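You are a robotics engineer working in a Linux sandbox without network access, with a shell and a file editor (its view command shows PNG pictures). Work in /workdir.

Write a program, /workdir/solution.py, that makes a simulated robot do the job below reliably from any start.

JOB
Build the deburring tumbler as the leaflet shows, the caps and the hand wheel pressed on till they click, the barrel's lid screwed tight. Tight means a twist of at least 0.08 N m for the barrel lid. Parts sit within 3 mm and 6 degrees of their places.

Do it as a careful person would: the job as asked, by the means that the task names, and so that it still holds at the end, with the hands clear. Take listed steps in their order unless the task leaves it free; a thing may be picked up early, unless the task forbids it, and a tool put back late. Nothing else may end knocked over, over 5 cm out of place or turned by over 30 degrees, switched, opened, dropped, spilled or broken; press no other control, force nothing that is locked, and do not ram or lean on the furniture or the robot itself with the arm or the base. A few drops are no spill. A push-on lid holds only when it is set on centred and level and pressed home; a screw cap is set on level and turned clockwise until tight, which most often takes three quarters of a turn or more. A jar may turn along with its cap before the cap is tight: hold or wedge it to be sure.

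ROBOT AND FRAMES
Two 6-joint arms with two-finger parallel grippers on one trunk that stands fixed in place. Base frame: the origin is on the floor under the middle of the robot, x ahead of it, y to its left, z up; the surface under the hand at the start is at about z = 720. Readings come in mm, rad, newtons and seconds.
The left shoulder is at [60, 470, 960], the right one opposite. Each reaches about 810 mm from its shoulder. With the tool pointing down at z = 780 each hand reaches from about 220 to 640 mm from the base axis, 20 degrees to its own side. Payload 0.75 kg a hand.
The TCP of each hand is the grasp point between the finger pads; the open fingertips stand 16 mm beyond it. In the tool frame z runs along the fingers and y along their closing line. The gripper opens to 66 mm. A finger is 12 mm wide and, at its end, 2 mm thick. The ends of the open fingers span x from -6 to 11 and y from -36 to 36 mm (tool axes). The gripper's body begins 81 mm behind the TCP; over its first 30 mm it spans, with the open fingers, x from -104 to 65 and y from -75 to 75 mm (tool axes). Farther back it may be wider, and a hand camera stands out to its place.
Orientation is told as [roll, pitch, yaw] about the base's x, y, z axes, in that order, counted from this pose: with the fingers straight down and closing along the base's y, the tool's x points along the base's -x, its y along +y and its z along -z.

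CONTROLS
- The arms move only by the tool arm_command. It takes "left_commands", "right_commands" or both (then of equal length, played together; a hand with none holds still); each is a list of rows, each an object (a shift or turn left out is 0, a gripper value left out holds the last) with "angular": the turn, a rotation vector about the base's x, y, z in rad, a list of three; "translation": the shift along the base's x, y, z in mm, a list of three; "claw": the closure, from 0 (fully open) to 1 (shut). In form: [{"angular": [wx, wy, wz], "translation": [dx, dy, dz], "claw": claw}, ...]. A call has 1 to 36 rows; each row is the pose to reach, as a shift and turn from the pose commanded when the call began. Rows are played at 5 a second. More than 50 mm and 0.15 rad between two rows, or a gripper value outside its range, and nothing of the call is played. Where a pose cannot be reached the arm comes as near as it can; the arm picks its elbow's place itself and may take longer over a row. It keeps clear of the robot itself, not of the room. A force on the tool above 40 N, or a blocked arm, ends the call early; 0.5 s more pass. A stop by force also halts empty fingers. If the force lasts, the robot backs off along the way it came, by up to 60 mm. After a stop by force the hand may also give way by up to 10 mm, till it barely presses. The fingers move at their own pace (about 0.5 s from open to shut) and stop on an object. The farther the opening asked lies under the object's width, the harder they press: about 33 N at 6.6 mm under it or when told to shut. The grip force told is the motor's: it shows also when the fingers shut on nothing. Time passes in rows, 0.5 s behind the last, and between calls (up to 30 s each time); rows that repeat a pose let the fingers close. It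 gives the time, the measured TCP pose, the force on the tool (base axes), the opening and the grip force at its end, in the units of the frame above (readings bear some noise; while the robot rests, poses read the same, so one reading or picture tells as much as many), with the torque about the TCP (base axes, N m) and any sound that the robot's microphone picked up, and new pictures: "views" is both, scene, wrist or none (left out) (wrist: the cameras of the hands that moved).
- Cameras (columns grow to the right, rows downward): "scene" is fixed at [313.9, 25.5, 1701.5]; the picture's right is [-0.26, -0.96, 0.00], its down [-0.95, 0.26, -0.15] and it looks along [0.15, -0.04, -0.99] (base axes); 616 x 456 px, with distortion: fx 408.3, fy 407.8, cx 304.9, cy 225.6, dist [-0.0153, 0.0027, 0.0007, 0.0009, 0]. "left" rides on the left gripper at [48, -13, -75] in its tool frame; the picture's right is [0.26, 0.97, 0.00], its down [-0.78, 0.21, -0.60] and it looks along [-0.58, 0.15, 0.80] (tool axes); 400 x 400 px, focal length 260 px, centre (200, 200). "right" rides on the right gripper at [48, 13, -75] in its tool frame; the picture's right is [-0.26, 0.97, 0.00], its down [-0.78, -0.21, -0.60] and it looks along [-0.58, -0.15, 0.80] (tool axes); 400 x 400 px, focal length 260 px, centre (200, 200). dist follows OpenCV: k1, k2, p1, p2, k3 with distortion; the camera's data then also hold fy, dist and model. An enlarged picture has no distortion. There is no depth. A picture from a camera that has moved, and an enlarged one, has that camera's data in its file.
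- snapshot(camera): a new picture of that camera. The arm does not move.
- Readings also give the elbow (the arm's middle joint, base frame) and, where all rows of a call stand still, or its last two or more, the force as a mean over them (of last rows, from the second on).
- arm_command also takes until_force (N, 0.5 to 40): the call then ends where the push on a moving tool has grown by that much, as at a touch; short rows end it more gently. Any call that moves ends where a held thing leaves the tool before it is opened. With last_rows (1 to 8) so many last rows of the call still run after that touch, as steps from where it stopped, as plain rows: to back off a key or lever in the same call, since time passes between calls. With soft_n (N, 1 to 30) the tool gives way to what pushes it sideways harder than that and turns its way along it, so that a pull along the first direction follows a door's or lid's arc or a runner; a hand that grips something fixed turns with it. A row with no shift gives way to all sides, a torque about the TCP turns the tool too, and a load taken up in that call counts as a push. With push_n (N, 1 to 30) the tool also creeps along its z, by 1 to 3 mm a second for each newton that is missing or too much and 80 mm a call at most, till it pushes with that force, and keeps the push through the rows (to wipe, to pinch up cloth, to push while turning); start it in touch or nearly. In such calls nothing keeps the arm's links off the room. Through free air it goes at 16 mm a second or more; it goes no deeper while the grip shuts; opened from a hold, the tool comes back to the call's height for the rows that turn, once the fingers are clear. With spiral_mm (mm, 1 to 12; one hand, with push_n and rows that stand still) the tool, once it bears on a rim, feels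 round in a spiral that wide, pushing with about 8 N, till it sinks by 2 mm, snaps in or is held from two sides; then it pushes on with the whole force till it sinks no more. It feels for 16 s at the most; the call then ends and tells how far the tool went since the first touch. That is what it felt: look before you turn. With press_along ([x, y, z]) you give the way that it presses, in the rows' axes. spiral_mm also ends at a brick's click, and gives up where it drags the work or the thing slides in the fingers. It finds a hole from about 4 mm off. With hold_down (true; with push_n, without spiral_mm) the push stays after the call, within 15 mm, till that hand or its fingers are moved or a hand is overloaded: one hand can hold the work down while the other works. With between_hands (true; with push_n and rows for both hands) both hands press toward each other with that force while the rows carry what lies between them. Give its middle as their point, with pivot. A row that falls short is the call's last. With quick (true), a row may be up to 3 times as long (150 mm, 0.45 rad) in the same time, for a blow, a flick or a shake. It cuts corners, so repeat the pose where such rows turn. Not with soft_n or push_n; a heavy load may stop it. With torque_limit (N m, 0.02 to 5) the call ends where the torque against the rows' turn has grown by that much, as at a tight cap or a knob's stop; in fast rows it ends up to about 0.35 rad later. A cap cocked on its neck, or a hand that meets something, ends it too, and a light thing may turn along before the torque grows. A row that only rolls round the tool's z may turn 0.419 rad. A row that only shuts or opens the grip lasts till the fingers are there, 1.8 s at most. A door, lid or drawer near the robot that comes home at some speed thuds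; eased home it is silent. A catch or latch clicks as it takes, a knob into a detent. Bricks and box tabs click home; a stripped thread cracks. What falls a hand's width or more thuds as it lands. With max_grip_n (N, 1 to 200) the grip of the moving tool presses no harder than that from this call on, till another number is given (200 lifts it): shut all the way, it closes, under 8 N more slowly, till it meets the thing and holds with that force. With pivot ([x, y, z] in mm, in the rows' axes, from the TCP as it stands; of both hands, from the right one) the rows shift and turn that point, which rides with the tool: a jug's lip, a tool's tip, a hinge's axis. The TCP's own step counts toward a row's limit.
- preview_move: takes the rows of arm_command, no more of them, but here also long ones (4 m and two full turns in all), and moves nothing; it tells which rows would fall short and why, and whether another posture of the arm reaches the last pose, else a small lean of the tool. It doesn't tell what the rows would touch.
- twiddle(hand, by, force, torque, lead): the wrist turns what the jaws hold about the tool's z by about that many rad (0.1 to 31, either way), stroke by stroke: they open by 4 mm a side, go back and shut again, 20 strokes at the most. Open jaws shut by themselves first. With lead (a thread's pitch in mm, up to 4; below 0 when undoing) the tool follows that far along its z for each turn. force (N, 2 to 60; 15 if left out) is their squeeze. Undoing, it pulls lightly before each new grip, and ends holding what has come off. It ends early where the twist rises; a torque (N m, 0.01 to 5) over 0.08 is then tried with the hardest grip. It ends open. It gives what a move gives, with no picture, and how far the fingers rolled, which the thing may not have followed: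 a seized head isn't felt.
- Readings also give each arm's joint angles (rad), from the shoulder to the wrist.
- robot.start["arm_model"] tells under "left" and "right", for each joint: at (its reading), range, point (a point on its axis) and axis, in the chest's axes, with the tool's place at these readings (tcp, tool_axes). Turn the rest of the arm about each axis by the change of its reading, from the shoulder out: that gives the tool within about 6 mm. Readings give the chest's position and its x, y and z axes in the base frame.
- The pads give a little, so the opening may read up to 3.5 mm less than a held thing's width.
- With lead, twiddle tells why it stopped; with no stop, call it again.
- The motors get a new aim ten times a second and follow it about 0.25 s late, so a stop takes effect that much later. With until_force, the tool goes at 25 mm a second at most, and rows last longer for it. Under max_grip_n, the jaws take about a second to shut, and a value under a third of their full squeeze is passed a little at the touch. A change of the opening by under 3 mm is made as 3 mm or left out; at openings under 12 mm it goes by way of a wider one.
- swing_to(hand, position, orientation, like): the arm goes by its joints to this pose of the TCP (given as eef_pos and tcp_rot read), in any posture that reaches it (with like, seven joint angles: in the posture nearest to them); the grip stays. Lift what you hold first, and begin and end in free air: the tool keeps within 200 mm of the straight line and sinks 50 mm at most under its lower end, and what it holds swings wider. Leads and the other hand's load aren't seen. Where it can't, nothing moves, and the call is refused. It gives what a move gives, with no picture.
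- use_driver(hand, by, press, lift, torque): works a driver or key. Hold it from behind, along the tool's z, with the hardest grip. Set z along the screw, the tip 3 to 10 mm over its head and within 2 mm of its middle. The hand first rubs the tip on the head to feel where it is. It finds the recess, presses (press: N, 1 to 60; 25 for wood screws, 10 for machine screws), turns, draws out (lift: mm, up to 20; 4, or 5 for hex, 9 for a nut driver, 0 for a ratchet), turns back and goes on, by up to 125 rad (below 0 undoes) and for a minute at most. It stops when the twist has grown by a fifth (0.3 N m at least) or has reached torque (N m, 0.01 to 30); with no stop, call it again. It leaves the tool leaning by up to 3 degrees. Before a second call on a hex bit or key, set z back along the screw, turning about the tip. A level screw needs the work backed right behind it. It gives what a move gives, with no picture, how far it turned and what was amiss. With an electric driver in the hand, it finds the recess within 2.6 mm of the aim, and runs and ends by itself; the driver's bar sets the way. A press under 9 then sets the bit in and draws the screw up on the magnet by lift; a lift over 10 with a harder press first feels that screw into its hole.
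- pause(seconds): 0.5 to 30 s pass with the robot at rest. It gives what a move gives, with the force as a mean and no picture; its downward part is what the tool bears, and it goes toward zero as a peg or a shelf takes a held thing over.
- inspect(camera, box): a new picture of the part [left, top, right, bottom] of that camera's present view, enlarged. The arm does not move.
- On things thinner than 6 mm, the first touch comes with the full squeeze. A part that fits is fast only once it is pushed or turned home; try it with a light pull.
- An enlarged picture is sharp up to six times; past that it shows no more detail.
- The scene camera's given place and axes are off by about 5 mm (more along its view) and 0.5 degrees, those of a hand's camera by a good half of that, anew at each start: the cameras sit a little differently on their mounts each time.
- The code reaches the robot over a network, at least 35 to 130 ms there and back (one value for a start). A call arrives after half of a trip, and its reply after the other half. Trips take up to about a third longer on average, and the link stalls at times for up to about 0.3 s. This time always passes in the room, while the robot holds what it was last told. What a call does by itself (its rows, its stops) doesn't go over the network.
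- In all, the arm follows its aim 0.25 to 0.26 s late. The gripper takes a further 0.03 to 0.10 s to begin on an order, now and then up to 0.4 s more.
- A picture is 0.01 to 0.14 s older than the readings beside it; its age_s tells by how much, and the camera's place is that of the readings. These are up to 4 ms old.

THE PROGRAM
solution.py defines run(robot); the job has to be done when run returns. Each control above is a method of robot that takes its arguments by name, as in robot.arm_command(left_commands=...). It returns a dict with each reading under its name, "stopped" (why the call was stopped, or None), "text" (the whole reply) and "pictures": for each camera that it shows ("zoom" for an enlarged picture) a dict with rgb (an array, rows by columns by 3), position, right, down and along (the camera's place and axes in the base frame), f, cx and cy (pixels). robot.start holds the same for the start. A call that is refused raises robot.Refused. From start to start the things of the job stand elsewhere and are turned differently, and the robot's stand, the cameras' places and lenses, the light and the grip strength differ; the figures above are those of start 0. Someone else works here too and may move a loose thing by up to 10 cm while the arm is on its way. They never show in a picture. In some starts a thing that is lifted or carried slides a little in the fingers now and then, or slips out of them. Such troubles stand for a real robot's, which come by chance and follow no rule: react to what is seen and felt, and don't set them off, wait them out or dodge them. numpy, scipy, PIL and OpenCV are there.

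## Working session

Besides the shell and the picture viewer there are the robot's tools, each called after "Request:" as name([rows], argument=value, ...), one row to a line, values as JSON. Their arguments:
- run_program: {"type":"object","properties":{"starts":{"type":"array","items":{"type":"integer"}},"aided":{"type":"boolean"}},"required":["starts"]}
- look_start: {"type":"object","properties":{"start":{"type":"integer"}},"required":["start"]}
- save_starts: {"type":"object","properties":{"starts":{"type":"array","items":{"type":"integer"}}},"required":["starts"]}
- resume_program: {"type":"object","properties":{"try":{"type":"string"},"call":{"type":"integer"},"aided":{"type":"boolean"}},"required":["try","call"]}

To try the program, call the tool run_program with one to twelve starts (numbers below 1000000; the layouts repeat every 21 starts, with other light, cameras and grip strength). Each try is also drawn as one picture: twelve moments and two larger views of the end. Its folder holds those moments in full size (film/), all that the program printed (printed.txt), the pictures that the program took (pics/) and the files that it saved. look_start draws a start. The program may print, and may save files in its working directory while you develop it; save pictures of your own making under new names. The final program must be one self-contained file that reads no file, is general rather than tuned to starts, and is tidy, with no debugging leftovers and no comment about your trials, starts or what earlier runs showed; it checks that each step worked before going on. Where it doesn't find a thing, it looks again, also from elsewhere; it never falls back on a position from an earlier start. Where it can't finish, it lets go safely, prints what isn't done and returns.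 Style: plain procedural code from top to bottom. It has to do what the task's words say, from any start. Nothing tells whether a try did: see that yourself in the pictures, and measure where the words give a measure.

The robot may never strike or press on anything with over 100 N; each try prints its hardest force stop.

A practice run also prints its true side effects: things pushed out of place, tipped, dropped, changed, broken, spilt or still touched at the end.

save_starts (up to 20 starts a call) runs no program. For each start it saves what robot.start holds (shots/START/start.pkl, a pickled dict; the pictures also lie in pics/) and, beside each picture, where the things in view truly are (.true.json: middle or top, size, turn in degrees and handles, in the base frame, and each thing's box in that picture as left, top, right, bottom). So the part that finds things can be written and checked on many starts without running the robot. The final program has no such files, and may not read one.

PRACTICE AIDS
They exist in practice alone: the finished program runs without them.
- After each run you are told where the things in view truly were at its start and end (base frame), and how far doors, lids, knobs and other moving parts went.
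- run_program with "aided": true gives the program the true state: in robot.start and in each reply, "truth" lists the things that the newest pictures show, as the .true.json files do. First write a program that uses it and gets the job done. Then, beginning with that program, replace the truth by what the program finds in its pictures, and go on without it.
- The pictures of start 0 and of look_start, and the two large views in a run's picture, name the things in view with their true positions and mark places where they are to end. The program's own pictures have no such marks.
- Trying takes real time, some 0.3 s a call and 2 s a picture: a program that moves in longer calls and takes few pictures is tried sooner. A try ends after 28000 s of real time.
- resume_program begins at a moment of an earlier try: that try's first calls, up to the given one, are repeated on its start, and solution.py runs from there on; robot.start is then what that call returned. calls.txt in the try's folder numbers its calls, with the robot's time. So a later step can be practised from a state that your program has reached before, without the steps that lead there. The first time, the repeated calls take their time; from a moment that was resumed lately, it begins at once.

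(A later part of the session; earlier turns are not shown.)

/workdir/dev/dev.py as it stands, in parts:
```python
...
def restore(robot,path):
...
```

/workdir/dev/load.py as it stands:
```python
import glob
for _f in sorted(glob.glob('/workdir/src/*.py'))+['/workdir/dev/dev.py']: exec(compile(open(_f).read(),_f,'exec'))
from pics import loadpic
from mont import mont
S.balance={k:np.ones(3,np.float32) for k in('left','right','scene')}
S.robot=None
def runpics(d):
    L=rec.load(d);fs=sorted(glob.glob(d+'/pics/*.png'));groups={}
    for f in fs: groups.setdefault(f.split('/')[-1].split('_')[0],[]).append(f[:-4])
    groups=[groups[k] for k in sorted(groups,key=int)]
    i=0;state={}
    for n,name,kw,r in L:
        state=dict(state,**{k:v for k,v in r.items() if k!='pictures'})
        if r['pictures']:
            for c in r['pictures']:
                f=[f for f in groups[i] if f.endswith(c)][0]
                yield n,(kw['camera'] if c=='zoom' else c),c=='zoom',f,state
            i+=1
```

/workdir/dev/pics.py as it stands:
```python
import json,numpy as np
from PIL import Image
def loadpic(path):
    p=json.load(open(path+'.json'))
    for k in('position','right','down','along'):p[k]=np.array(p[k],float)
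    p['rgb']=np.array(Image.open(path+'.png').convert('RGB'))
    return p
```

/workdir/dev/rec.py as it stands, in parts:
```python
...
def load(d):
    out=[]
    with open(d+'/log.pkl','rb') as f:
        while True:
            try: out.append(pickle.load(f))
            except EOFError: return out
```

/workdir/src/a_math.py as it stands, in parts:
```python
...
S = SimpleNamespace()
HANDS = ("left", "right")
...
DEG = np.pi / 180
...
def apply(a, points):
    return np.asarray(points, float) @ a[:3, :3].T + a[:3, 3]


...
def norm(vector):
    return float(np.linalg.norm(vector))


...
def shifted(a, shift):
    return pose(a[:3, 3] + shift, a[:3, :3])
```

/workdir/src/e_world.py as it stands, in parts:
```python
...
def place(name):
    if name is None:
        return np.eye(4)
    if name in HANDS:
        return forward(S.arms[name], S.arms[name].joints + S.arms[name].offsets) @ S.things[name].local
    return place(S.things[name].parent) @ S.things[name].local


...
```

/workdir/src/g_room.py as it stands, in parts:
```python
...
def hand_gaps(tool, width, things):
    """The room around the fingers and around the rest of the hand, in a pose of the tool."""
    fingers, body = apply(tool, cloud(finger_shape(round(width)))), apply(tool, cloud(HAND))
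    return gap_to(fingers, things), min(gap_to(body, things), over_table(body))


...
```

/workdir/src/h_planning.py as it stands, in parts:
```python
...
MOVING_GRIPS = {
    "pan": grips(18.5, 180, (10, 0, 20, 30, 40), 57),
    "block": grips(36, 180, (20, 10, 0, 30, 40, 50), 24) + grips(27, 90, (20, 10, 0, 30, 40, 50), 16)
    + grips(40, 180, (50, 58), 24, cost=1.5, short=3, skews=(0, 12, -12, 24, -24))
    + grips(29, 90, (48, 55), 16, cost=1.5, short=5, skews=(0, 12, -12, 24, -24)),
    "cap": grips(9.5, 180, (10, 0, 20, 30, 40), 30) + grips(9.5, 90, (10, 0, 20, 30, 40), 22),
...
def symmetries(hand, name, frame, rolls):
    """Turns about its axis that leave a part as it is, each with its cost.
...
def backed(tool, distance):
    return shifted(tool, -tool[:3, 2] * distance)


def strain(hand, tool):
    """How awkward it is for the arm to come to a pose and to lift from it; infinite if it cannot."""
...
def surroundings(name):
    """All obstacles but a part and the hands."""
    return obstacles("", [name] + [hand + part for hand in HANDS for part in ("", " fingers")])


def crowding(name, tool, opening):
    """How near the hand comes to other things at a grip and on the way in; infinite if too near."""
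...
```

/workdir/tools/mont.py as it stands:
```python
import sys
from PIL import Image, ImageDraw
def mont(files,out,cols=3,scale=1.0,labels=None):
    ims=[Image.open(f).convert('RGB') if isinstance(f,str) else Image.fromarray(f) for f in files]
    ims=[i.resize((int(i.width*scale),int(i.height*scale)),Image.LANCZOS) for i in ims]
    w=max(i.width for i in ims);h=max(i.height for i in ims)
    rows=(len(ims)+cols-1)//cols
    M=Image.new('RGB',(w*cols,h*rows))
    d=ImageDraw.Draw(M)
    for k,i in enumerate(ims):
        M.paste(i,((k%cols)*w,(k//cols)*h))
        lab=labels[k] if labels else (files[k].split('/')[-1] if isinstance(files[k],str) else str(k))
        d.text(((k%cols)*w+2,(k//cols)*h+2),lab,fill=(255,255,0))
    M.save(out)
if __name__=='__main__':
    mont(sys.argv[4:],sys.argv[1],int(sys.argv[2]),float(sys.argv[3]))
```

Request:
run_program(starts=[205,206,212,216,217,218,219,220], aided=true)

```text
start 205: the program ran to its end; ended at 984 s after 736 calls; force stops 0; side effects: none; picture: runs/055_start205/film.png
truly, at the start (base frame, mm): chip pan middle [357.0, -49.0, 730.0], turned -131.0 degrees; bearing block middle [478.0, 65.0, 743.0], turned -102.0 degrees; bearing block middle [530.0, 81.0, 743.0], turned -106.0 degrees; bearing block middle [499.0, 129.0, 743.0], turned -141.0 degrees; bearing block middle [520.0, 33.0, 743.0], turned -128.0 degrees; drive roller middle [534.0, -203.0, 740.0], turned 131.0 degrees; idle roller middle [575.0, -234.0, 740.0], turned 131.0 degrees; tumbler barrel middle [604.0, -3.0, 769.0], turned 53.0 degrees; bearing cap middle [259.0, -235.0, 726.0], turned -139.0 degrees; bearing cap middle [280.0, -142.0, 726.0], turned -147.0 degrees; bearing cap middle [324.0,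 -195.0, 726.0], turned -128.0 degrees; bearing cap middle [379.0, -173.0, 726.0], turned -160.0 degrees; hand wheel middle [376.0, -258.0, 729.0], turned 25.0 degrees; barrel lid middle [452.0, -305.0, 727.0], turned 30.0 degrees; tumbler base middle [491.0, -110.0, 730.0], turned -135.0 degrees; roller rest middle [558.0, -214.0, 731.0], turned -139.0 degrees
truly, at the end (base frame, mm): chip pan middle [491.0, -109.0, 740.0], turned -135.0 degrees; bearing block middle [527.0, -44.0, 753.0], turned -135.0 degrees; bearing block middle [456.0, -175.0, 753.0], turned -135.0 degrees; bearing block middle [557.0, -74.0, 753.0], turned -135.0 degrees; bearing block middle [425.0, -145.0, 753.0], turned -135.0 degrees; drive roller middle [469.0, -102.0, 767.0], turned 135.0 degrees; idle roller middle [507.0, -124.0, 767.0], turned -45.0 degrees; tumbler barrel middle [496.0, -105.0, 797.0], turned 135.0 degrees; bearing cap middle [456.0, -175.0, 773.0], turned -135.0 degrees; bearing cap middle [425.0, -145.0, 773.0], turned -135.0 degrees; bearing cap middle [527.0, -44.0, 773.0], turned -135.0 degrees; bearing cap middle [557.0, -74.0, 773.0], turned -135.0 degrees; hand wheel middle [406.0, -165.0, 767.0], turned 135.0 degrees; barrel lid middle [527.0, -73.0, 797.0], turned 135.0 degrees; roller rest middle [558.0, -214.0, 731.0], turned -139.0 degrees; leaflet middle [691.0, -339.0, 853.0], turned -135.0 degrees
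The tumbler is built.

start 206: the program ran to its end; ended at 1211 s after 871 calls; force stops 0; side effects: none; picture: runs/055_start206/film.png
truly, at the start (base frame, mm): chip pan middle [438.0, 22.0, 730.0], turned -114.0 degrees; bearing block middle [586.0, 151.0, 743.0], turned -158.0 degrees; bearing block middle [486.0, 101.0, 743.0], turned -139.0 degrees; bearing block middle [526.0, 114.0, 743.0], turned -104.0 degrees; bearing block middle [583.0, 73.0, 743.0], turned -141.0 degrees; drive roller middle [597.0, -151.0, 740.0], turned 128.0 degrees; idle roller middle [637.0, -183.0, 740.0], turned 128.0 degrees; tumbler barrel middle [636.0, 11.0, 769.0], turned 45.0 degrees; bearing cap middle [228.0, -154.0, 726.0], turned -116.0 degrees; bearing cap middle [318.0, -100.0, 726.0], turned -130.0 degrees; bearing cap middle [326.0, -245.0, 726.0], turned -143.0 degrees; bearing cap middle [303.0, -154.0, 726.0], turned 180.0 degrees; hand wheel middle [498.0, -258.0, 729.0], turned 27.0 degrees; barrel lid middle [466.0, -349.0, 727.0], turned 23.0 degrees; tumbler base middle [491.0, -110.0, 730.0], turned -135.0 degrees; buckle prong middle [672.0, 205.0, 726.0], turned -122.0 degrees
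truly, at the end (base frame, mm): chip pan middle [490.0, -110.0, 740.0], turned -135.0 degrees; bearing block middle [455.0, -176.0, 753.0], turned -135.0 degrees; bearing block middle [557.0, -74.0, 753.0], turned -135.0 degrees; bearing block middle [527.0, -44.0, 753.0], turned -135.0 degrees; bearing block middle [425.0, -146.0, 753.0], turned -135.0 degrees; drive roller middle [468.0, -102.0, 767.0], turned 135.0 degrees; idle roller middle [506.0, -125.0, 767.0], turned 135.0 degrees; tumbler barrel middle [495.0, -106.0, 797.0], turned 135.0 degrees; bearing cap middle [425.0, -146.0, 773.0], turned 45.0 degrees; bearing cap middle [455.0, -176.0, 773.0], turned -135.0 degrees; bearing cap middle [557.0, -74.0, 773.0], turned -135.0 degrees; bearing cap middle [527.0, -44.0, 773.0], turned -135.0 degrees; hand wheel middle [405.0, -166.0, 767.0], turned -46.0 degrees; barrel lid middle [526.0, -74.0, 797.0], turned 135.0 degrees; leaflet middle [715.0, -311.0, 853.0], turned -134.0 degrees; tumbler base middle [491.0, -110.0, 730.0], turned -135.0 degrees
Trouble: the lid is not where it was
The tumbler is built.

start 212: the program ran to its end; ended at 1128 s after 835 calls; force stops 0; side effects: none; picture: runs/055_start212/film.png
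truly, at the start (base frame, mm): chip pan middle [447.0, 34.0, 730.0], turned -132.0 degrees; bearing block middle [553.0, 174.0, 743.0], turned -95.0 degrees; bearing block middle [511.0, 107.0, 743.0], turned -152.0 degrees; bearing block middle [602.0, 86.0, 743.0], turned -123.0 degrees; bearing block middle [557.0, 53.0, 743.0], turned -154.0 degrees; drive roller middle [624.0, -113.0, 740.0], turned 134.0 degrees; idle roller middle [667.0, -142.0, 740.0], turned 134.0 degrees; tumbler barrel middle [611.0, -21.0, 769.0], turned 23.0 degrees; bearing cap middle [249.0, -185.0, 726.0], turned -130.0 degrees; bearing cap middle [268.0, -125.0, 726.0], turned -130.0 degrees; bearing cap middle [352.0, -59.0, 726.0], turned -165.0 degrees; bearing cap middle [305.0, -105.0, 726.0], turned -134.0 degrees; hand wheel middle [350.0, -253.0, 729.0], turned 40.0 degrees; barrel lid middle [439.0, -277.0, 727.0], turned 7.0 degrees; tumbler base middle [491.0, -110.0, 730.0], turned -135.0 degrees; roller rest middle [649.0, -123.0, 731.0], turned -136.0 degrees
truly, at the end (base frame, mm): chip pan middle [490.0, -110.0, 740.0], turned -135.0 degrees; bearing block middle [557.0, -74.0, 753.0], turned -135.0 degrees; bearing block middle [527.0, -44.0, 753.0], turned -135.0 degrees; bearing block middle [425.0, -146.0, 753.0], turned -135.0 degrees; bearing block middle [456.0, -176.0, 753.0], turned -135.0 degrees; drive roller middle [468.0, -102.0, 767.0], turned 135.0 degrees; idle roller middle [507.0, -124.0, 767.0], turned -45.0 degrees; tumbler barrel middle [495.0, -105.0, 797.0], turned 135.0 degrees; bearing cap middle [557.0, -74.0, 773.0], turned -135.0 degrees; bearing cap middle [425.0, -146.0, 773.0], turned 45.0 degrees; bearing cap middle [527.0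, -44.0, 773.0], turned -135.0 degrees; bearing cap middle [456.0, -176.0, 773.0], turned -135.0 degrees; hand wheel middle [405.0, -165.0, 767.0], turned 135.0 degrees; barrel lid middle [527.0, -74.0, 797.0], turned 135.0 degrees; leaflet middle [710.0, -328.0, 853.0], turned -135.0 degrees; tumbler base middle [491.0, -110.0, 730.0], turned -135.0 degrees
Trouble: the lid is no longer where it was
The tumbler is built.

start 216: the program ran to its end; ended at 1012 s after 763 calls; force stops 0; side effects: none; picture: runs/055_start216/film.png
truly, at the start (base frame, mm): chip pan middle [417.0, -20.0, 730.0], turned -123.0 degrees; bearing block middle [522.0, 30.0, 743.0], turned -127.0 degrees; bearing block middle [533.0, 120.0, 743.0], turned -133.0 degrees; bearing block middle [623.0, 96.0, 743.0], turned -122.0 degrees; bearing block middle [583.0, -10.0, 743.0], turned -129.0 degrees; drive roller middle [566.0, -197.0, 740.0], turned 140.0 degrees; idle roller middle [611.0, -221.0, 740.0], turned 140.0 degrees; tumbler barrel middle [649.0, -44.0, 769.0], turned 34.0 degrees; bearing cap middle [251.0, -231.0, 726.0], turned -123.0 degrees; bearing cap middle [349.0, -80.0, 726.0], turned -97.0 degrees; bearing cap middle [313.0, -193.0, 726.0], turned -141.0 degrees; bearing cap middle [346.0, -149.0, 726.0], turned -168.0 degrees; hand wheel middle [396.0, -236.0, 729.0], turned 59.0 degrees; barrel lid middle [344.0, -277.0, 727.0], turned 71.0 degrees; tumbler base middle [491.0, -110.0, 730.0], turned -135.0 degrees; roller rest middle [592.0, -204.0, 731.0], turned -130.0 degrees
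truly, at the end (base frame, mm): chip pan middle [491.0, -109.0, 740.0], turned -135.0 degrees; bearing block middle [527.0, -44.0, 753.0], turned -135.0 degrees; bearing block middle [558.0, -74.0, 753.0], turned -135.0 degrees; bearing block middle [456.0, -176.0, 753.0], turned -135.0 degrees; bearing block middle [425.0, -146.0, 753.0], turned -135.0 degrees; drive roller middle [468.0, -103.0, 767.0], turned 135.0 degrees; idle roller middle [506.0, -125.0, 767.0], turned -45.0 degrees; tumbler barrel middle [495.0, -106.0, 797.0], turned -45.0 degrees; bearing cap middle [456.0, -176.0, 773.0], turned 45.0 degrees; bearing cap middle [425.0, -146.0, 773.0], turned -135.0 degrees; bearing cap middle [558.0, -74.0, 773.0], turned -135.0 degrees; bearing cap middle [527.0, -44.0, 773.0], turned -135.0 degrees; hand wheel middle [405.0, -166.0, 767.0], turned 135.0 degrees; barrel lid middle [526.0, -75.0, 797.0], turned 135.0 degrees; roller rest middle [593.0, -205.0, 731.0], turned -130.0 degrees; leaflet middle [710.0, -328.0, 853.0], turned -135.0 degrees
Trouble: the barrel is no longer where it was
The tumbler is built.

start 217: the program ran to its end; ended at 1050 s after 741 calls; force stops 0; side effects: none; picture: runs/055_start217/film.png
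truly, at the start (base frame, mm): chip pan middle [427.0, 27.0, 730.0], turned -140.0 degrees; bearing block middle [595.0, 145.0, 743.0], turned -112.0 degrees; bearing block middle [539.0, 115.0, 743.0], turned -132.0 degrees; bearing block middle [637.0, 100.0, 743.0], turned -150.0 degrees; bearing block middle [584.0, 45.0, 743.0], turned -135.0 degrees; drive roller middle [563.0, -203.0, 740.0], turned 149.0 degrees; idle roller middle [611.0, -219.0, 740.0], turned 149.0 degrees; tumbler barrel middle [662.0, -75.0, 769.0], turned 22.0 degrees; bearing cap middle [266.0, -222.0, 726.0], turned -143.0 degrees; bearing cap middle [363.0, -75.0, 726.0], turned -118.0 degrees; bearing cap middle [290.0, -179.0, 726.0], turned -160.0 degrees; bearing cap middle [331.0, -208.0, 726.0], turned -142.0 degrees; hand wheel middle [375.0, -259.0, 729.0], turned 55.0 degrees; barrel lid middle [400.0, -333.0, 727.0], turned 34.0 degrees; tumbler base middle [491.0, -110.0, 730.0], turned -135.0 degrees; roller rest middle [589.0, -206.0, 731.0], turned -121.0 degrees
truly, at the end (base frame, mm): chip pan middle [490.0, -110.0, 740.0], turned -135.0 degrees; bearing block middle [456.0, -176.0, 753.0], turned -135.0 degrees; bearing block middle [558.0, -74.0, 753.0], turned -135.0 degrees; bearing block middle [527.0, -44.0, 753.0], turned -135.0 degrees; bearing block middle [425.0, -146.0, 753.0], turned -135.0 degrees; drive roller middle [468.0, -103.0, 767.0], turned 135.0 degrees; idle roller middle [506.0, -125.0, 767.0], turned -45.0 degrees; tumbler barrel middle [495.0, -106.0, 797.0], turned 135.0 degrees; bearing cap middle [527.0, -44.0, 773.0], turned 45.0 degrees; bearing cap middle [425.0, -146.0, 773.0], turned -135.0 degrees; bearing cap middle [456.0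, -176.0, 773.0], turned -135.0 degrees; bearing cap middle [558.0, -74.0, 773.0], turned -135.0 degrees; hand wheel middle [405.0, -166.0, 767.0], turned 135.0 degrees; barrel lid middle [527.0, -75.0, 797.0], turned 135.0 degrees; roller rest middle [590.0, -206.0, 731.0], turned -121.0 degrees; leaflet middle [710.0, -328.0, 853.0], turned -135.0 degrees
The tumbler is built.

start 218: the program ran to its end; ended at 742 s after 565 calls; force stops 0; side effects: none; picture: runs/055_start218/film.png
truly, at the start (base frame, mm): chip pan middle [436.0, 8.0, 730.0], turned -133.0 degrees; bearing block middle [599.0, 143.0, 743.0], turned -146.0 degrees; bearing block middle [481.0, 91.0, 743.0], turned -134.0 degrees; bearing block middle [543.0, 134.0, 743.0], turned -161.0 degrees; bearing block middle [584.0, 78.0, 743.0], turned -155.0 degrees; drive roller middle [607.0, -130.0, 740.0], turned 137.0 degrees; idle roller middle [652.0, -156.0, 740.0], turned 137.0 degrees; tumbler barrel middle [614.0, -3.0, 769.0], turned 31.0 degrees; bearing cap middle [242.0, -186.0, 726.0], turned -140.0 degrees; bearing cap middle [343.0, -42.0, 726.0], turned -150.0 degrees; bearing cap middle [390.0, -309.0, 726.0], turned -119.0 degrees; bearing cap middle [330.0, -153.0, 726.0], turned -155.0 degrees; hand wheel middle [377.0, -240.0, 729.0], turned 27.0 degrees; barrel lid middle [514.0, -294.0, 727.0], turned 31.0 degrees; tumbler base middle [491.0, -110.0, 730.0], turned -135.0 degrees; buckle prong middle [672.0, 205.0, 726.0], turned -122.0 degrees
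truly, at the end (base frame, mm): chip pan middle [490.0, -110.0, 740.0], turned -135.0 degrees; bearing block middle [456.0, -175.0, 753.0], turned -135.0 degrees; bearing block middle [557.0, -74.0, 753.0], turned -135.0 degrees; bearing block middle [528.0, -44.0, 753.0], turned -135.0 degrees; bearing block middle [426.0, -145.0, 753.0], turned -135.0 degrees; drive roller middle [469.0, -102.0, 767.0], turned 135.0 degrees; idle roller middle [506.0, -124.0, 767.0], turned 135.0 degrees; tumbler barrel middle [711.0, -26.0, 769.0], turned 31.0 degrees; bearing cap middle [456.0, -175.0, 773.0], turned 45.0 degrees; bearing cap middle [426.0, -145.0, 773.0], turned -135.0 degrees; bearing cap middle [557.0, -74.0, 773.0], turned 45.0 degrees; bearing cap middle [528.0, -44.0, 773.0], turned -135.0 degrees; hand wheel middle [406.0, -165.0, 767.0], turned 135.0 degrees; barrel lid middle [514.0, -294.0, 727.0], turned 31.0 degrees; leaflet middle [699.0, -324.0, 853.0], turned -136.0 degrees; tumbler base middle [491.0, -110.0, 730.0], turned -135.0 degrees
Trouble: the barrel is not where it was
Trouble: no grip takes the barrel to its place
Trouble: no grip takes the barrel to its place
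Trouble: no grip takes the barrel to its place
Trouble: no grip takes the barrel to its place
Trouble: no grip takes the barrel to its place
Not done: barrel, lid

start 219: the program ran to its end; ended at 1134 s after 800 calls; force stops 0; side effects: none; picture: runs/055_start219/film.png
truly, at the start (base frame, mm): chip pan middle [375.0, -38.0, 730.0], turned -149.0 degrees; bearing block middle [568.0, 115.0, 743.0], turned -160.0 degrees; bearing block middle [455.0, 80.0, 743.0], turned -139.0 degrees; bearing block middle [546.0, 16.0, 743.0], turned -127.0 degrees; bearing block middle [628.0, -33.0, 743.0], turned -157.0 degrees; drive roller middle [603.0, -135.0, 740.0], turned 131.0 degrees; idle roller middle [643.0, -166.0, 740.0], turned 131.0 degrees; tumbler barrel middle [648.0, 40.0, 769.0], turned 35.0 degrees; bearing cap middle [243.0, -228.0, 726.0], turned -135.0 degrees; bearing cap middle [261.0, -119.0, 726.0], turned -92.0 degrees; bearing cap middle [314.0, -274.0, 726.0], turned -122.0 degrees; bearing cap middle [348.0, -176.0, 726.0], turned -150.0 degrees; hand wheel middle [398.0, -236.0, 729.0], turned 65.0 degrees; barrel lid middle [396.0, -336.0, 727.0], turned 32.0 degrees; tumbler base middle [491.0, -110.0, 730.0], turned -135.0 degrees; leaflet middle [724.0, -294.0, 853.0], turned -136.0 degrees
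truly, at the end (base frame, mm): chip pan middle [491.0, -109.0, 740.0], turned -135.0 degrees; bearing block middle [527.0, -44.0, 753.0], turned -135.0 degrees; bearing block middle [557.0, -74.0, 753.0], turned -135.0 degrees; bearing block middle [455.0, -176.0, 753.0], turned -135.0 degrees; bearing block middle [425.0, -146.0, 753.0], turned -135.0 degrees; drive roller middle [468.0, -102.0, 767.0], turned 135.0 degrees; idle roller middle [506.0, -125.0, 767.0], turned 135.0 degrees; tumbler barrel middle [494.0, -106.0, 797.0], turned 135.0 degrees; bearing cap middle [455.0, -176.0, 773.0], turned 45.0 degrees; bearing cap middle [425.0, -146.0, 773.0], turned -135.0 degrees; bearing cap middle [557.0, -74.0, 773.0], turned 45.0 degrees; bearing cap middle [527.0, -44.0, 773.0], turned -135.0 degrees; hand wheel middle [405.0, -165.0, 767.0], turned 135.0 degrees; barrel lid middle [526.0, -75.0, 797.0], turned 135.0 degrees; tumbler base middle [491.0, -110.0, 730.0], turned -135.0 degrees
The tumbler is built.

start 220: the program ran to its end; ended at 1128 s after 835 calls; force stops 0; side effects: none; picture: runs/055_start220/film.png
truly, at the start (base frame, mm): chip pan middle [379.0, -39.0, 730.0], turned -122.0 degrees; bearing block middle [468.0, 96.0, 743.0], turned -137.0 degrees; bearing block middle [593.0, 14.0, 743.0], turned -158.0 degrees; bearing block middle [551.0, 114.0, 743.0], turned -90.0 degrees; bearing block middle [507.0, 73.0, 743.0], turned -108.0 degrees; drive roller middle [617.0, -143.0, 740.0], turned 126.0 degrees; idle roller middle [656.0, -177.0, 740.0], turned 126.0 degrees; tumbler barrel middle [666.0, 59.0, 769.0], turned 63.0 degrees; bearing cap middle [232.0, -142.0, 726.0], turned -141.0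 degrees; bearing cap middle [276.0, -111.0, 726.0], turned -127.0 degrees; bearing cap middle [366.0, -222.0, 726.0], turned -155.0 degrees; bearing cap middle [343.0, -149.0, 726.0], turned -128.0 degrees; hand wheel middle [485.0, -251.0, 729.0], turned 44.0 degrees; barrel lid middle [381.0, -330.0, 727.0], turned 28.0 degrees; tumbler base middle [491.0, -110.0, 730.0], turned -135.0 degrees
truly, at the end (base frame, mm): chip pan middle [491.0, -109.0, 740.0], turned -135.0 degrees; bearing block middle [557.0, -74.0, 753.0], turned -135.0 degrees; bearing block middle [425.0, -145.0, 753.0], turned -135.0 degrees; bearing block middle [456.0, -176.0, 753.0], turned -135.0 degrees; bearing block middle [527.0, -44.0, 753.0], turned -135.0 degrees; drive roller middle [469.0, -102.0, 767.0], turned 135.0 degrees; idle roller middle [507.0, -124.0, 767.0], turned -45.0 degrees; tumbler barrel middle [496.0, -105.0, 797.0], turned 135.0 degrees; bearing cap middle [425.0, -145.0, 773.0], turned 45.0 degrees; bearing cap middle [456.0, -176.0, 773.0], turned -135.0 degrees; bearing cap middle [557.0, -74.0, 773.0], turned -135.0 degrees; bearing cap middle [527.0, -44.0, 773.0], turned -135.0 degrees; hand wheel middle [406.0, -165.0, 767.0], turned 135.0 degrees; barrel lid middle [527.0, -73.0, 797.0], turned 135.0 degrees; leaflet middle [710.0, -328.0, 853.0], turned -135.0 degrees; tumbler base middle [491.0, -110.0, 730.0], turned -135.0 degrees
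Trouble: the block 2 has slid in the fingers
Trouble: the right arm did not get there: stopped in row 4 (right hand): the held thing left the tool; the commanded pose is now the measured one
The tumbler is built.
```

```bash
cd /workdir && sed -n 1,190p src/h_planning.py; tail -42 runs/055_start218/dev.txt | cut -c1-170 | grep -v "obs scene\|in place"
```

```text
# ---------------------------------------------------------------- choosing a grip

PAD = np.array([3.9, 0.0, 10.0])
LYING = pose(rotation=np.c_[Z, -Y, X])
SLANT = 20 * DEG
AXIS = 77.8
BARREL = pose([43.3, 0, AXIS], turn(-Y * np.pi / 2))
LID_HOME = 86.0


def kind(name):
    return name.split()[0]


def grips(height, azimuth, tilts, width, frame=np.eye(4), cost=0.0, short=0.0, skews=(0,)):
    """Ways to hold a part, the best first: the tool's pose in the part's frame.

    The pads are at the given height, short of the part's axis by so much.  With a skew the hand comes in askew,
    and the part turns to face the fingers as they close.
    """
    result = []
    for skew in skews:
        for tilt in tilts:
            rotation = aimed(azimuth * DEG, tilt * DEG)
            tool = pose(Z * height - turn(Z * azimuth * DEG) @ X * short - rotation @ PAD, rotation)
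            result.append(SimpleNamespace(
                tool=inverse(frame) @ tool, approach=inverse(frame) @ pose(rotation=turn(Z * skew * DEG)) @ tool,
                width=width, opening=min(66, width + 14 + abs(skew) / 3),
                cost=cost + abs(tilt - tilts[0]) / 60 + abs(skew) / 8))
    return result


ROLLERS = ("drive", "idle")
ROUND = ("wheel", "barrel", "lid")
ROLLER_GRIPS = grips(0, 180, (15, 10, 5, 25, 35, 40, 45), 18, LYING) + grips(0, 0, (0, 10, -10), 18, LYING, 1) \
    + grips(0, 180, (25, 15, 35), 18, LYING, 1.5, short=18)
FITTING_GRIPS = {
    "pan": grips(18.5, 180, (10, 0, 20), 57),
    "block": grips(33, 180, (25, 20, 30), 24),
    "drive": ROLLER_GRIPS,
    "idle": ROLLER_GRIPS,
    "cap": grips(9.5, 180, (20, 15, 10, 25), 30),
    "wheel": grips(13, 180, (-25, -20, -30, -15, -35), 40),
    "barrel": grips(66, 180, (78, 74, 82, 86), 56),
    "lid": grips(9, 180, (70, 66, 74), 33, short=0.5)}
MOVING_GRIPS = {
    "pan": grips(18.5, 180, (10, 0, 20, 30, 40), 57),
    "block": grips(36, 180, (20, 10, 0, 30, 40, 50), 24) + grips(27, 90, (20, 10, 0, 30, 40, 50), 16)
    + grips(40, 180, (50, 58), 24, cost=1.5, short=3, skews=(0, 12, -12, 24, -24))
    + grips(29, 90, (48, 55), 16, cost=1.5, short=5, skews=(0, 12, -12, 24, -24)),
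    "cap": grips(9.5, 180, (10, 0, 20, 30, 40), 30) + grips(9.5, 90, (10, 0, 20, 30, 40), 22),
    "wheel": grips(13, 180, (10, 0, 20, 30, 40), 40),
    "barrel": grips(70, 180, (40, 30, 20, 50, 60, 65), 56) + grips(76, 180, (65, 60, 70), 56, cost=1.5, short=4)
    + grips(78, 180, (65, 70), 56, cost=3, short=10),
    "lid": grips(9, 180, (10, 0, 20, 30, 40), 33)}


# The ways a part can lie, the one in which it is taken for fitting first.
UPRIGHT, ON_SIDE, ON_EDGE, OVERTURNED = np.eye(3), LYING[:3, :3], turn(Z * np.pi / 2) @ turn(X * np.pi / 2), turn(Y * np.pi)
RESTS = {"block": [UPRIGHT, ON_SIDE, ON_EDGE, OVERTURNED], "cap": [UPRIGHT, ON_SIDE, ON_EDGE, OVERTURNED],
         "wheel": [UPRIGHT, ON_SIDE, OVERTURNED], "lid": [UPRIGHT, ON_SIDE], "barrel": [UPRIGHT, ON_SIDE],
         "pan": [UPRIGHT], "drive": [ON_SIDE], "idle": [ON_SIDE]}
# The lines along which a part can be gripped from all round: height on its axis, azimuth of the hand, width.
SPANS = {"pan": [(10, 180, 57)], "block": [(23, 180, 24), (21, 90, 16)], "cap": [(6.5, 180, 30), (9, 90, 22)],
         "wheel": [(12, 180, 40)], "lid": [(7, 180, 33)], "barrel": [(48, 180, 56)], "drive": [(0, 180, 18)],
         "idle": [(0, 180, 18)]}


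def resting(part, rotation):
    """The pose of a part that lies with these axes on the level z = 0, around the origin."""
    shape = SHAPES[part]
    centre = rotation @ shape.middle
    return pose([-centre[0], -centre[1], -(np.vstack(shape.bodies) @ rotation[2]).min()], rotation)


def turning_grips(name):
    """Ways to hold a part that has fallen, or is to be turned over."""
    result, shape = [], S.things[name].shape
    for height, azimuth, width in SPANS[kind(name)]:
        for tilt in range(-180, 180, 15):
            for short in (0, 2.5, 5):
                grip = grips(height, azimuth, (tilt,), width, cost=short / 4)[0]
                grip.tool = grip.approach = backed(grip.tool, short)
                if gap_to(apply(inverse(grip.tool), cloud(shape)), [(HAND, np.eye(4), HAND.middle)]) > 5:
                    result.append(grip)
    return result


def symmetries(hand, name, frame, rolls):
    """Turns about its axis that leave a part as it is, each with its cost.

    A round part is taken facing the arm if it stands, and from above or with one of the rolls if it lies.
    """
    if kind(name) in ROUND and abs(frame[2, 2]) > 0.7:
        facing = (bearing(hand, frame[:3, 3]) - heading(-frame[:3, 0])) * np.sign(frame[2, 2])
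        options = [(turn(Z * (facing + step * 15 * DEG)), 0) for step in range(-6, 7)]
    elif kind(name) in ROUND + ROLLERS:
        options = [(turn(Z * (roll + half) * DEG) @ turn(X * flip), abs(roll) / 15)
                   for roll in rolls for half in (0, 180) for flip in ((0, np.pi) if name == "idle" else (0,))]
    else:
        options = [(np.eye(3), 0), (turn(Z * np.pi), 0)]
    return [(pose(rotation=rotation), cost) for rotation, cost in options]


def backed(tool, distance):
    return shifted(tool, -tool[:3, 2] * distance)


def strain(hand, tool):
    """How awkward it is for the arm to come to a pose and to lift from it; infinite if it cannot."""
    if tool[2, 2] > 0:
        return np.inf
    joints, postures = np.zeros(6), []
    for at in (backed(tool, 40), tool, shifted(tool, Z * 40)):
        joints = easy_posture(hand, at, near=joints)
        if joints is None:
            return np.inf
        postures.append(joints)
    span = norm(apply(tool, S.arms[hand].wrist) - S.arms[hand].shoulder)
    stretch = max(0, span - 560) / 30 + max(0, postures[1][1] - 1.1) * 15
    return 0.4 * abs(postures[1][3]) + np.ptp(postures, axis=0)[3] + 0.25 * abs(joints[5]) + stretch


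def surroundings(name):
    """All obstacles but a part and the hands."""
    return obstacles("", [name] + [hand + part for hand in HANDS for part in ("", " fingers")])


def crowding(name, tool, opening):
    """How near the hand comes to other things at a grip and on the way in; infinite if too near."""
    if over_table(apply(tool, np.vstack(finger_shape(round(opening)).bodies))) < 0.3:
        return np.inf
    things = surroundings(name)
    fingers, body = np.min([hand_gaps(backed(tool, back), opening, things) for back in (0, 20, 40)], axis=0)
    return np.inf if fingers < 1 or body < 5 else 4 / fingers + 10 / body


def easiest(hand, name, frame, tool, opening, rolls=(0,)):
    """The effort of a grip on a part in the given pose, and which of the part's like sides to take."""
    options = [(strain(hand, frame @ change @ tool) + cost, change) for change, cost in symmetries(hand, name, frame, rolls)]
    best = np.inf, None
    for effort, change in sorted(options, key=lambda option: option[0]):
        if effort < best[0]:
            effort += crowding(name, frame @ change @ tool, opening)
            best = min(best, (effort, change), key=lambda option: option[0])
    return best


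def takings(hands, name, start, choices):
    """The ways to take a part in a pose, the easiest first: effort, hand, grip and side."""
    result = []
    for hand in hands:
        for grip in choices:
            effort, side = easiest(hand, name, start, grip.approach, grip.opening, (0, 10, -10, 20, -20))
            if effort < np.inf:
                result.append((effort + grip.cost, hand, grip, side))
    return sorted(result, key=lambda option: option[0])


def choose(name, options, goal):
    """The best of these takings whose grip also brings the part to the goal, or None."""
    best = None
    for effort, hand, grip, taken in options:
        if effort < (best.effort if best else np.inf):
            more, side = easiest(hand, name, goal, grip.tool, grip.width + 5)
            if effort + more < (best.effort if best else np.inf):
                best = SimpleNamespace(name=name, effort=effort + more, hand=hand, grip=grip, taken=taken,
                                       goal=goal @ side, detour=False, step=None)
    return best


def choose_fitting(hand, name, start, goal):
    return choose(name, takings([hand], name, start, FITTING_GRIPS[kind(name)]), goal)


def free_spots(name, rest):
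    """Spots along the table's near edge, the roomiest first, each with the poses in which the part has room there."""
    things, points = surroundings(name), cloud(S.things[name].shape)
    yaws = (0,) if kind(name) in ROUND and rest is not ON_SIDE else (0, 25, -25, 50, -50)
    yaws += (180, 205, 155) if rest is not UPRIGHT and len(yaws) > 1 else ()
    abreast, spots = apply(inverse(place("edge")), place("base")[:3, 3])[0], []
    for x in range(-90, 211, 30):
        for y in (80, 60) if x < 120 else (80, 120, 160, 200):
            spot = place("edge") @ pose([abreast + x, y, 0])
            stages = [spot @ resting(kind(name), turn(Z * yaw * DEG) @ rest) for yaw in yaws]
            room = gap_to(apply(stages[0], points), things)
            if room > 12:
                spots.append((abs(x) / 30 - room, spot, [stage for stage in stages if gap_to(apply(stage, points), things, 9) > 8]))
    return [spot[1:] for spot in sorted(spots, key=lambda spot: spot[0])]
[551] survey [('barrel', '[-214.96   96.39   -0.08   -0.04    0.03  -84.67]'), ('lid', '[ 114.39  146.71   -0.01    0.01   -0.02 -127.24]')]
[551] checkpoint 12barrel_551
[551] TROUBLE no grip takes the barrel to its place
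[557] survey [('barrel', '[-214.97   96.41   -0.07   -0.04    0.04  -84.67]'), ('lid', '[ 114.42  146.73   -0.01    0.01   -0.02 -127.25]')]
[557] checkpoint 12barrel_557
[557] TROUBLE no grip takes the barrel to its place
[563] survey [('barrel', '[-215.01   96.42   -0.06   -0.04    0.04  -84.67]'), ('lid', '[ 114.42  146.74   -0.01    0.01   -0.02 -127.24]')]
[563] checkpoint 12barrel_563
[563] TROUBLE no grip takes the barrel to its place
[565] END 62.592428383
```

View /workdir/runs/055_start218/film.png

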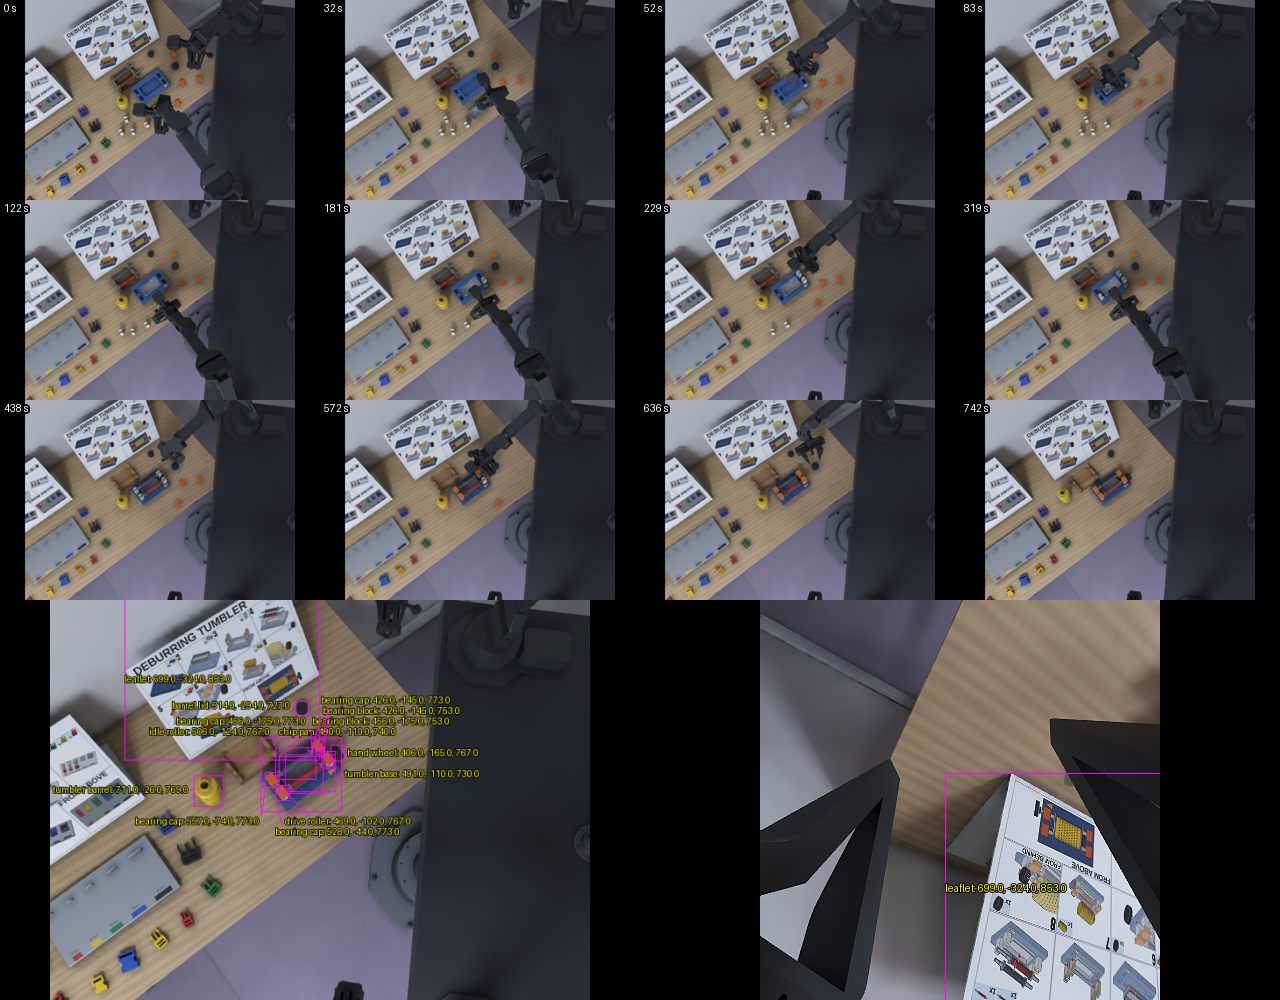

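```bash
cd /workdir && cat src/g_room.py; sed -n 1,110p src/f_motion.py
```

```text
# ---------------------------------------------------------------- keeping clear of things

def cloud(shape):
    """Points all over a shape's surface."""
    if not hasattr(shape, "cloud"):
        points, gap = [], float(np.clip(shape.radius / 12, 3, 9))
        for body in shape.bodies:
            for a, b, c in body[ConvexHull(body).simplices]:
                count = int(max(norm(b - a), norm(c - a), norm(c - b)) / gap) + 1
                u, v = np.nonzero(np.add.outer(np.arange(count + 1), np.arange(count + 1)) <= count)
                points.append(a + np.outer(u, b - a) / count + np.outer(v, c - a) / count)
        points = np.vstack(points)
        shape.cloud = np.vstack([points[np.unique(np.round(points / gap), axis=0, return_index=True)[1]], *shape.bodies])
    return shape.cloud


def carrier(name):
    while name is not None and name not in HANDS:
        name = S.things[name].parent
    return name


def obstacles(hand, ignore=()):
    """Shape, inverse pose and middle of everything that does not move with this hand."""
    return [(thing.shape, inverse(place(name)), middle(name)) for name, thing in S.things.items()
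            if thing.shape and carrier(name) != hand and name not in ignore] + [S.trunk]


def gap_to(points, things, most=40.0):
    """How near the points come to the things, up to a limit."""
    low, high = points.min(0), points.max(0)
    for shape, back, centre in things:
        if norm(centre - np.clip(centre, low, high)) < shape.radius + most:
            near = points[((points - centre) ** 2).sum(1) < (shape.radius + max(most, 0)) ** 2]
            if len(near):
                local = apply(back, near)
                most = min([most] + [(local @ planes[:, :3].T + planes[:, 3]).max(1).min() for planes in shape.solids])
    return float(most)


def over_table(points):
    """How far the points keep above the table, or beyond its near edge."""
    local = apply(inverse(place("edge")), points)
    return np.maximum(local[:, 2], -local[:, 1] - 8).min()


def hand_gaps(tool, width, things):
    """The room around the fingers and around the rest of the hand, in a pose of the tool."""
    fingers, body = apply(tool, cloud(finger_shape(round(width)))), apply(tool, cloud(HAND))
    return gap_to(fingers, things), min(gap_to(body, things), over_table(body))


def load_of(hand):
    return [name for name, thing in S.things.items() if thing.shape and carrier(name) == hand and name != hand
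            and name != hand + " fingers"]


def travel(hand, target, claw=None, pace=30.0):
    """Goes to a pose in free air, on the lowest arc that keeps clear of everything."""
    take_aim(hand)
    arm = S.arms[hand]
    goal = joints_for(hand, target, np.zeros(6))
    points = np.vstack([cloud(HAND), cloud(finger_shape(round(arm.width))), cloud(finger_shape(66))]
                       + [apply(inverse(place(hand)) @ place(name), cloud(S.things[name].shape)) for name in load_of(hand)])
    things = obstacles(hand)

    def room(joints):
        moved = apply(forward(arm, joints + arm.offsets), points)
        return min(gap_to(moved, things, 30), over_table(moved))

    shares = np.linspace(0, 1, 25)
    onward = np.clip((shares - 0.08) / 0.84, 0, 1)
    needed = np.minimum(22, np.minimum(room(arm.joints) + shares * 100, room(goal) + (1 - shares) * 100) - 3)
    best = None
    for lift in (0, 0.05, 0.1, 0.16, 0.24, 0.34):
        path = arm.joints + np.outer(onward if lift else shares, goal - arm.joints)
        path[:, 1] -= lift * np.sqrt(np.clip(np.minimum(shares, 1 - shares) / 0.25, 0, 1))
        short = max(need - room(joints) for joints, need in zip(path[1:-1], needed[1:-1]))
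        if best is None or short < best[0]:
            best = short, path
        if short <= 0:
            break
    if best[0] > 14:
        raise Trouble(f"the {hand} arm has no free way to {np.round(target[:3, 3])}")
    follow(hand, best[1], pace, claw)


def park(hand):
    """Takes a hand out of the way, and out of the scene camera's sight of the table."""
    shoulder = S.arms[hand].shoulder
    target = pose(shoulder + [270, -40 * np.sign(shoulder[1]), 0], aimed(0, 0))
    if norm(place(hand)[:3, 3] - target[:3, 3]) > 40:
        travel(hand, target)


def gaze(hand, point, rotation, distance):
    """The tool's pose, with these axes, whose camera looks straight at the point."""
    camera = pose(rotation=rotation) @ S.things[hand + " camera"].local
    return pose(point - camera[:3, 2] * distance - camera[:3, 3], rotation)


def easy_posture(hand, tool, reach=593.0, near=np.zeros(6)):
    """Joints for a pose well within reach, or None."""
    joints = posture(S.arms[hand], tool, near, reach, 0.005)
    return None if joints is None or abs(joints[3]) > 2.2 or joints[2] > 2.62 else joints

# ---------------------------------------------------------------- moving
# A joint moves only when its aim leads it by its friction's worth, so each aim is set ahead by that much.

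STIFFNESS = np.array([72.0, 195.0, 175.0, 40.0, 42.0, 20.0])


def slack(arm, joints):
    """The middle and the half width of the range of leads under which each joint stands still."""
    tool, axes, points = chain(arm, joints)
    wrist, tip = np.cross(axes, points[4] - points)[:, 2], np.cross(axes, tool[:3, 3] - points)[:, 2]
    sag = (wrist * [0, 23.0, 21.1, 0, 0, 0] + tip * [0, 17.6, 7.9, 43.7, 18.8, 0]) * 1e-6
    return sag, np.array([2.7, 2.75, 10.3, 2.2, 2.7, 1.9]) * 1e-3 + abs(sag) * [0, 0.57, -0.53, 0, 0, 0]


def at_rest(arm, joints):
    """The aim under which the joints stay, pressing on nothing."""
    return joints + slack(arm, joints)[0]


def joints_for(hand, target, near=None):
    """The readings at which the hand truly is at the target."""
    arm = S.arms[hand]
    flange = target @ inverse(S.things[hand].local)
    near = (arm.joints if near is None else near) + arm.offsets
    joints = posture(arm, flange, near, 603.0, -0.02)
    if joints is None:
        raise Trouble(f"the {hand} arm cannot reach {np.round(target[:3, 3])}")
    return refine(arm, flange, joints, near[3]) - arm.offsets


def cut_short(hand, reply):
    return reply["stopped"] or (hand + " hand out of reach" in reply["text"] and "out of reach")


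def command(aims, claw=None, **options):
    """Plays a list of joint aims for each hand that is given."""
    for hand, path in aims.items():
        start = forward(S.arms[hand], S.arms[hand].aim)
        steps = [difference(forward(S.arms[hand], joints), start) for joints in path]
        options[hand + "_commands"] = [dict(translation=step[:3].tolist(), angular=step[3:].tolist(),
                                            **({} if claw is None else {"claw": claw})) for step in steps]
    reply = take_readings(S.robot.arm_command(**options))
    for hand, path in aims.items():
        arm = S.arms[hand]
        arm.aim = path[-1]
        if cut_short(hand, reply):
            arm.aim, arm.wish, arm.bias, arm.in_step = at_rest(arm, arm.joints), arm.joints, np.zeros(6), False
    return reply


def take_aim(hand):
    """Makes the commanded pose known again, in free air."""
    arm = S.arms[hand]
    if not arm.in_step:
        arm.aim = at_rest(arm, arm.joints)
        aim = forward(arm, arm.aim)
        take_readings(S.robot.swing_to(hand=hand, position=aim[:3, 3].tolist(), like=S.readings[hand + "_joint angles"],
                                       orientation=Rotation.from_matrix(aim[:3, :3] @ FLIP).as_euler("xyz").tolist()))
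        arm.in_step = True


def lead(hand, path, start):
    """The aims under which the joints follow a path."""
    arm = S.arms[hand]
    centre, band = slack(arm, start)
    share, aims = np.clip((arm.aim - arm.bias - start - centre) / band, -1, 1), []
    for last, joints in zip([start, *path], path):
        centre, band = slack(arm, joints)
        share = np.clip(share + (joints - last) / 0.0012, -1, 1)
        aims.append(joints + centre + share * band)
    return aims


def paced(hand, path, pace):
    """Points along a joint path, one for each row, that start and stop gently."""
    poses = [forward(S.arms[hand], joints) for joints in path]
    steps = np.array([difference(b, a) for a, b in zip(poses, poses[1:])])
    rows = np.r_[0, np.cumsum(np.max([np.linalg.norm(steps[:, :3], axis=1) / pace,
                                      np.linalg.norm(steps[:, 3:], axis=1) / min(0.1, pace / 150),
                                      abs(np.diff(path, axis=0)).max(1) / 0.15], axis=0) + 1e-6)]
    count = int(np.ceil(rows[-1])) + 2
    speed = np.minimum(1.0, np.minimum(np.arange(count) + 1, count - np.arange(count)) / 3)
    marks = np.cumsum(speed) / speed.sum() * rows[-1]
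    return np.array([np.interp(marks, rows, column) for column in np.transpose(path)]).T


def divided(arm, aims):
    """The aims, with more between those that lie too far apart for one row."""
    result = [arm.aim]
    for aim in aims:
        step = difference(forward(arm, aim), forward(arm, result[-1]))
        result += list(np.linspace(result[-1], aim, int(max(norm(step[:3]) / 45, norm(step[3:]) / 0.13)) + 2)[1:])
    return result[1:]


def follow(hand, path, pace=30.0, claw=None, bias=np.zeros(6)):
    """Moves along a joint path, at about pace mm a row.  The bias is a further lead, which makes a force."""
    arm = S.arms[hand]
    aims = lead(hand, paced(hand, path, pace), path[0])
    aims = divided(arm, aims + np.linspace(arm.bias, bias, 4)[np.minimum(np.arange(len(aims)) + 1, 3)])
    arm.wish, arm.bias = path[-1], bias
    for part in np.array_split(aims, (len(aims) + 35) // 36):
        reason = cut_short(hand, command({hand: part}, claw))
        if reason:
            raise Trouble(f"the {hand} arm did not get there: {reason}")


def straight(hand, start, targets):
    """A joint path that takes the tool along lines from one pose to the next."""
```

```bash
cd /workdir && cat > /tmp/q.py <<'EOF'
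exec(open('/workdir/dev/load.py').read())
class R: pass
restore(R(),'/workdir/runs/055_start218/cp_12barrel_551.pkl')
fr=place('barrel');print(fr[:3,3])
for h in HANDS:
    a=S.arms[h];print(h,a.shoulder,a.wrist,norm(a.upper)+norm(a.lower),a.offsets/DEG,a.limits)
    for g in MOVING_GRIPS['barrel']:
        ch=symmetries(h,'barrel',fr,(0,))[6][0];T=fr@ch@g.approach
        sp=[norm(apply(t,a.wrist)-a.shoulder) for t in(backed(T,40),T,shifted(T,Z*40))]
        print('  tilt',round(np.degrees(np.arccos(-T[2,2]))),'cost',round(g.cost,2),np.round(sp),strain(h,T),crowding('barrel',T,66),np.min([hand_gaps(backed(T,b),66,surroundings('barrel')) for b in(0,20,40)],axis=0))
EOF
python3 /tmp/q.py
```

```text
[714.49 -25.5  719.45]
left [ 59.89 469.89 960.  ] [  -0.12   -0.05 -199.73] 605.8352032664636 [ 0.2  -0.18  0.31 -0.35 -1.41  0.6 ] [[-3.05  3.05]
 [-1.82  1.22]
 [ 0.03  3.11]
 [-3.05  3.05]
 [-1.83  2.2 ]
 [-3.05  3.05]]
  tilt 40 cost 0.0 [664. 689. 690.] inf 0.35 [40. 40.]
  tilt 30 cost 0.17 [701. 720. 721.] inf 0.35 [40. 40.]
  tilt 20 cost 0.33 [742. 753. 756.] inf 0.35 [40. 40.]
  tilt 50 cost 0.17 [632. 664. 663.] inf 0.35 [40. 40.]
  tilt 60 cost 0.33 [608. 644. 642.] inf 0.35 [40. 40.]
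  tilt 65 cost 0.42 [599. 637. 634.] inf 0.35 [40. 40.]
  tilt 65 cost 1.5 [595. 633. 629.] inf 0.35 [40. 40.]
  tilt 60 cost 1.58 [604. 640. 637.] inf 0.35 [40. 40.]
  tilt 70 cost 1.58 [588. 628. 623.] inf 0.35 [40. 40.]
  tilt 65 cost 3.0 [589. 626. 623.] inf 0.35 [40. 40.]
  tilt 70 cost 3.08 [582. 621. 617.] inf 0.35 [40. 40.]
right [  59.71 -470.11  960.  ] [  -0.1     0.07 -199.73] 605.7831409329508 [ 1.14  0.22 -0.15 -2.67 -1.38  1.23] [[-3.05  3.05]
 [-1.82  1.22]
 [ 0.03  3.11]
 [-3.05  3.05]
 [-1.83  2.2 ]
 [-3.05  3.05]]
  tilt 40 cost 0.0 [634. 660. 660.] inf 0.35 [40. 40.]
  tilt 30 cost 0.17 [671. 690. 692.] inf 0.35 [40. 40.]
  tilt 20 cost 0.33 [712. 724. 726.] inf 0.35 [40. 40.]
  tilt 50 cost 0.17 [603. 634. 633.] inf 0.4547775050143791 [40.   28.19]
  tilt 60 cost 0.33 [579. 615. 612.] inf 0.6700791476186047 [40.   17.54]
  tilt 65 cost 0.42 [570. 608. 604.] inf 0.8848238123489894 [40.   12.74]
  tilt 65 cost 1.5 [565. 603. 600.] inf 0.9111231827372055 [40.   12.33]
  tilt 60 cost 1.58 [574. 610. 608.] inf 0.7539460448341553 [40.   15.29]
  tilt 70 cost 1.58 [559. 598. 594.] inf 1.27006513309399 [37.35  8.6 ]
  tilt 65 cost 3.0 [559. 597. 594.] inf 0.8316029932985255 [40.   13.67]
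  tilt 70 cost 3.08 [553. 592. 587.] inf 1.1964951406313327 [31.45  9.35]
```

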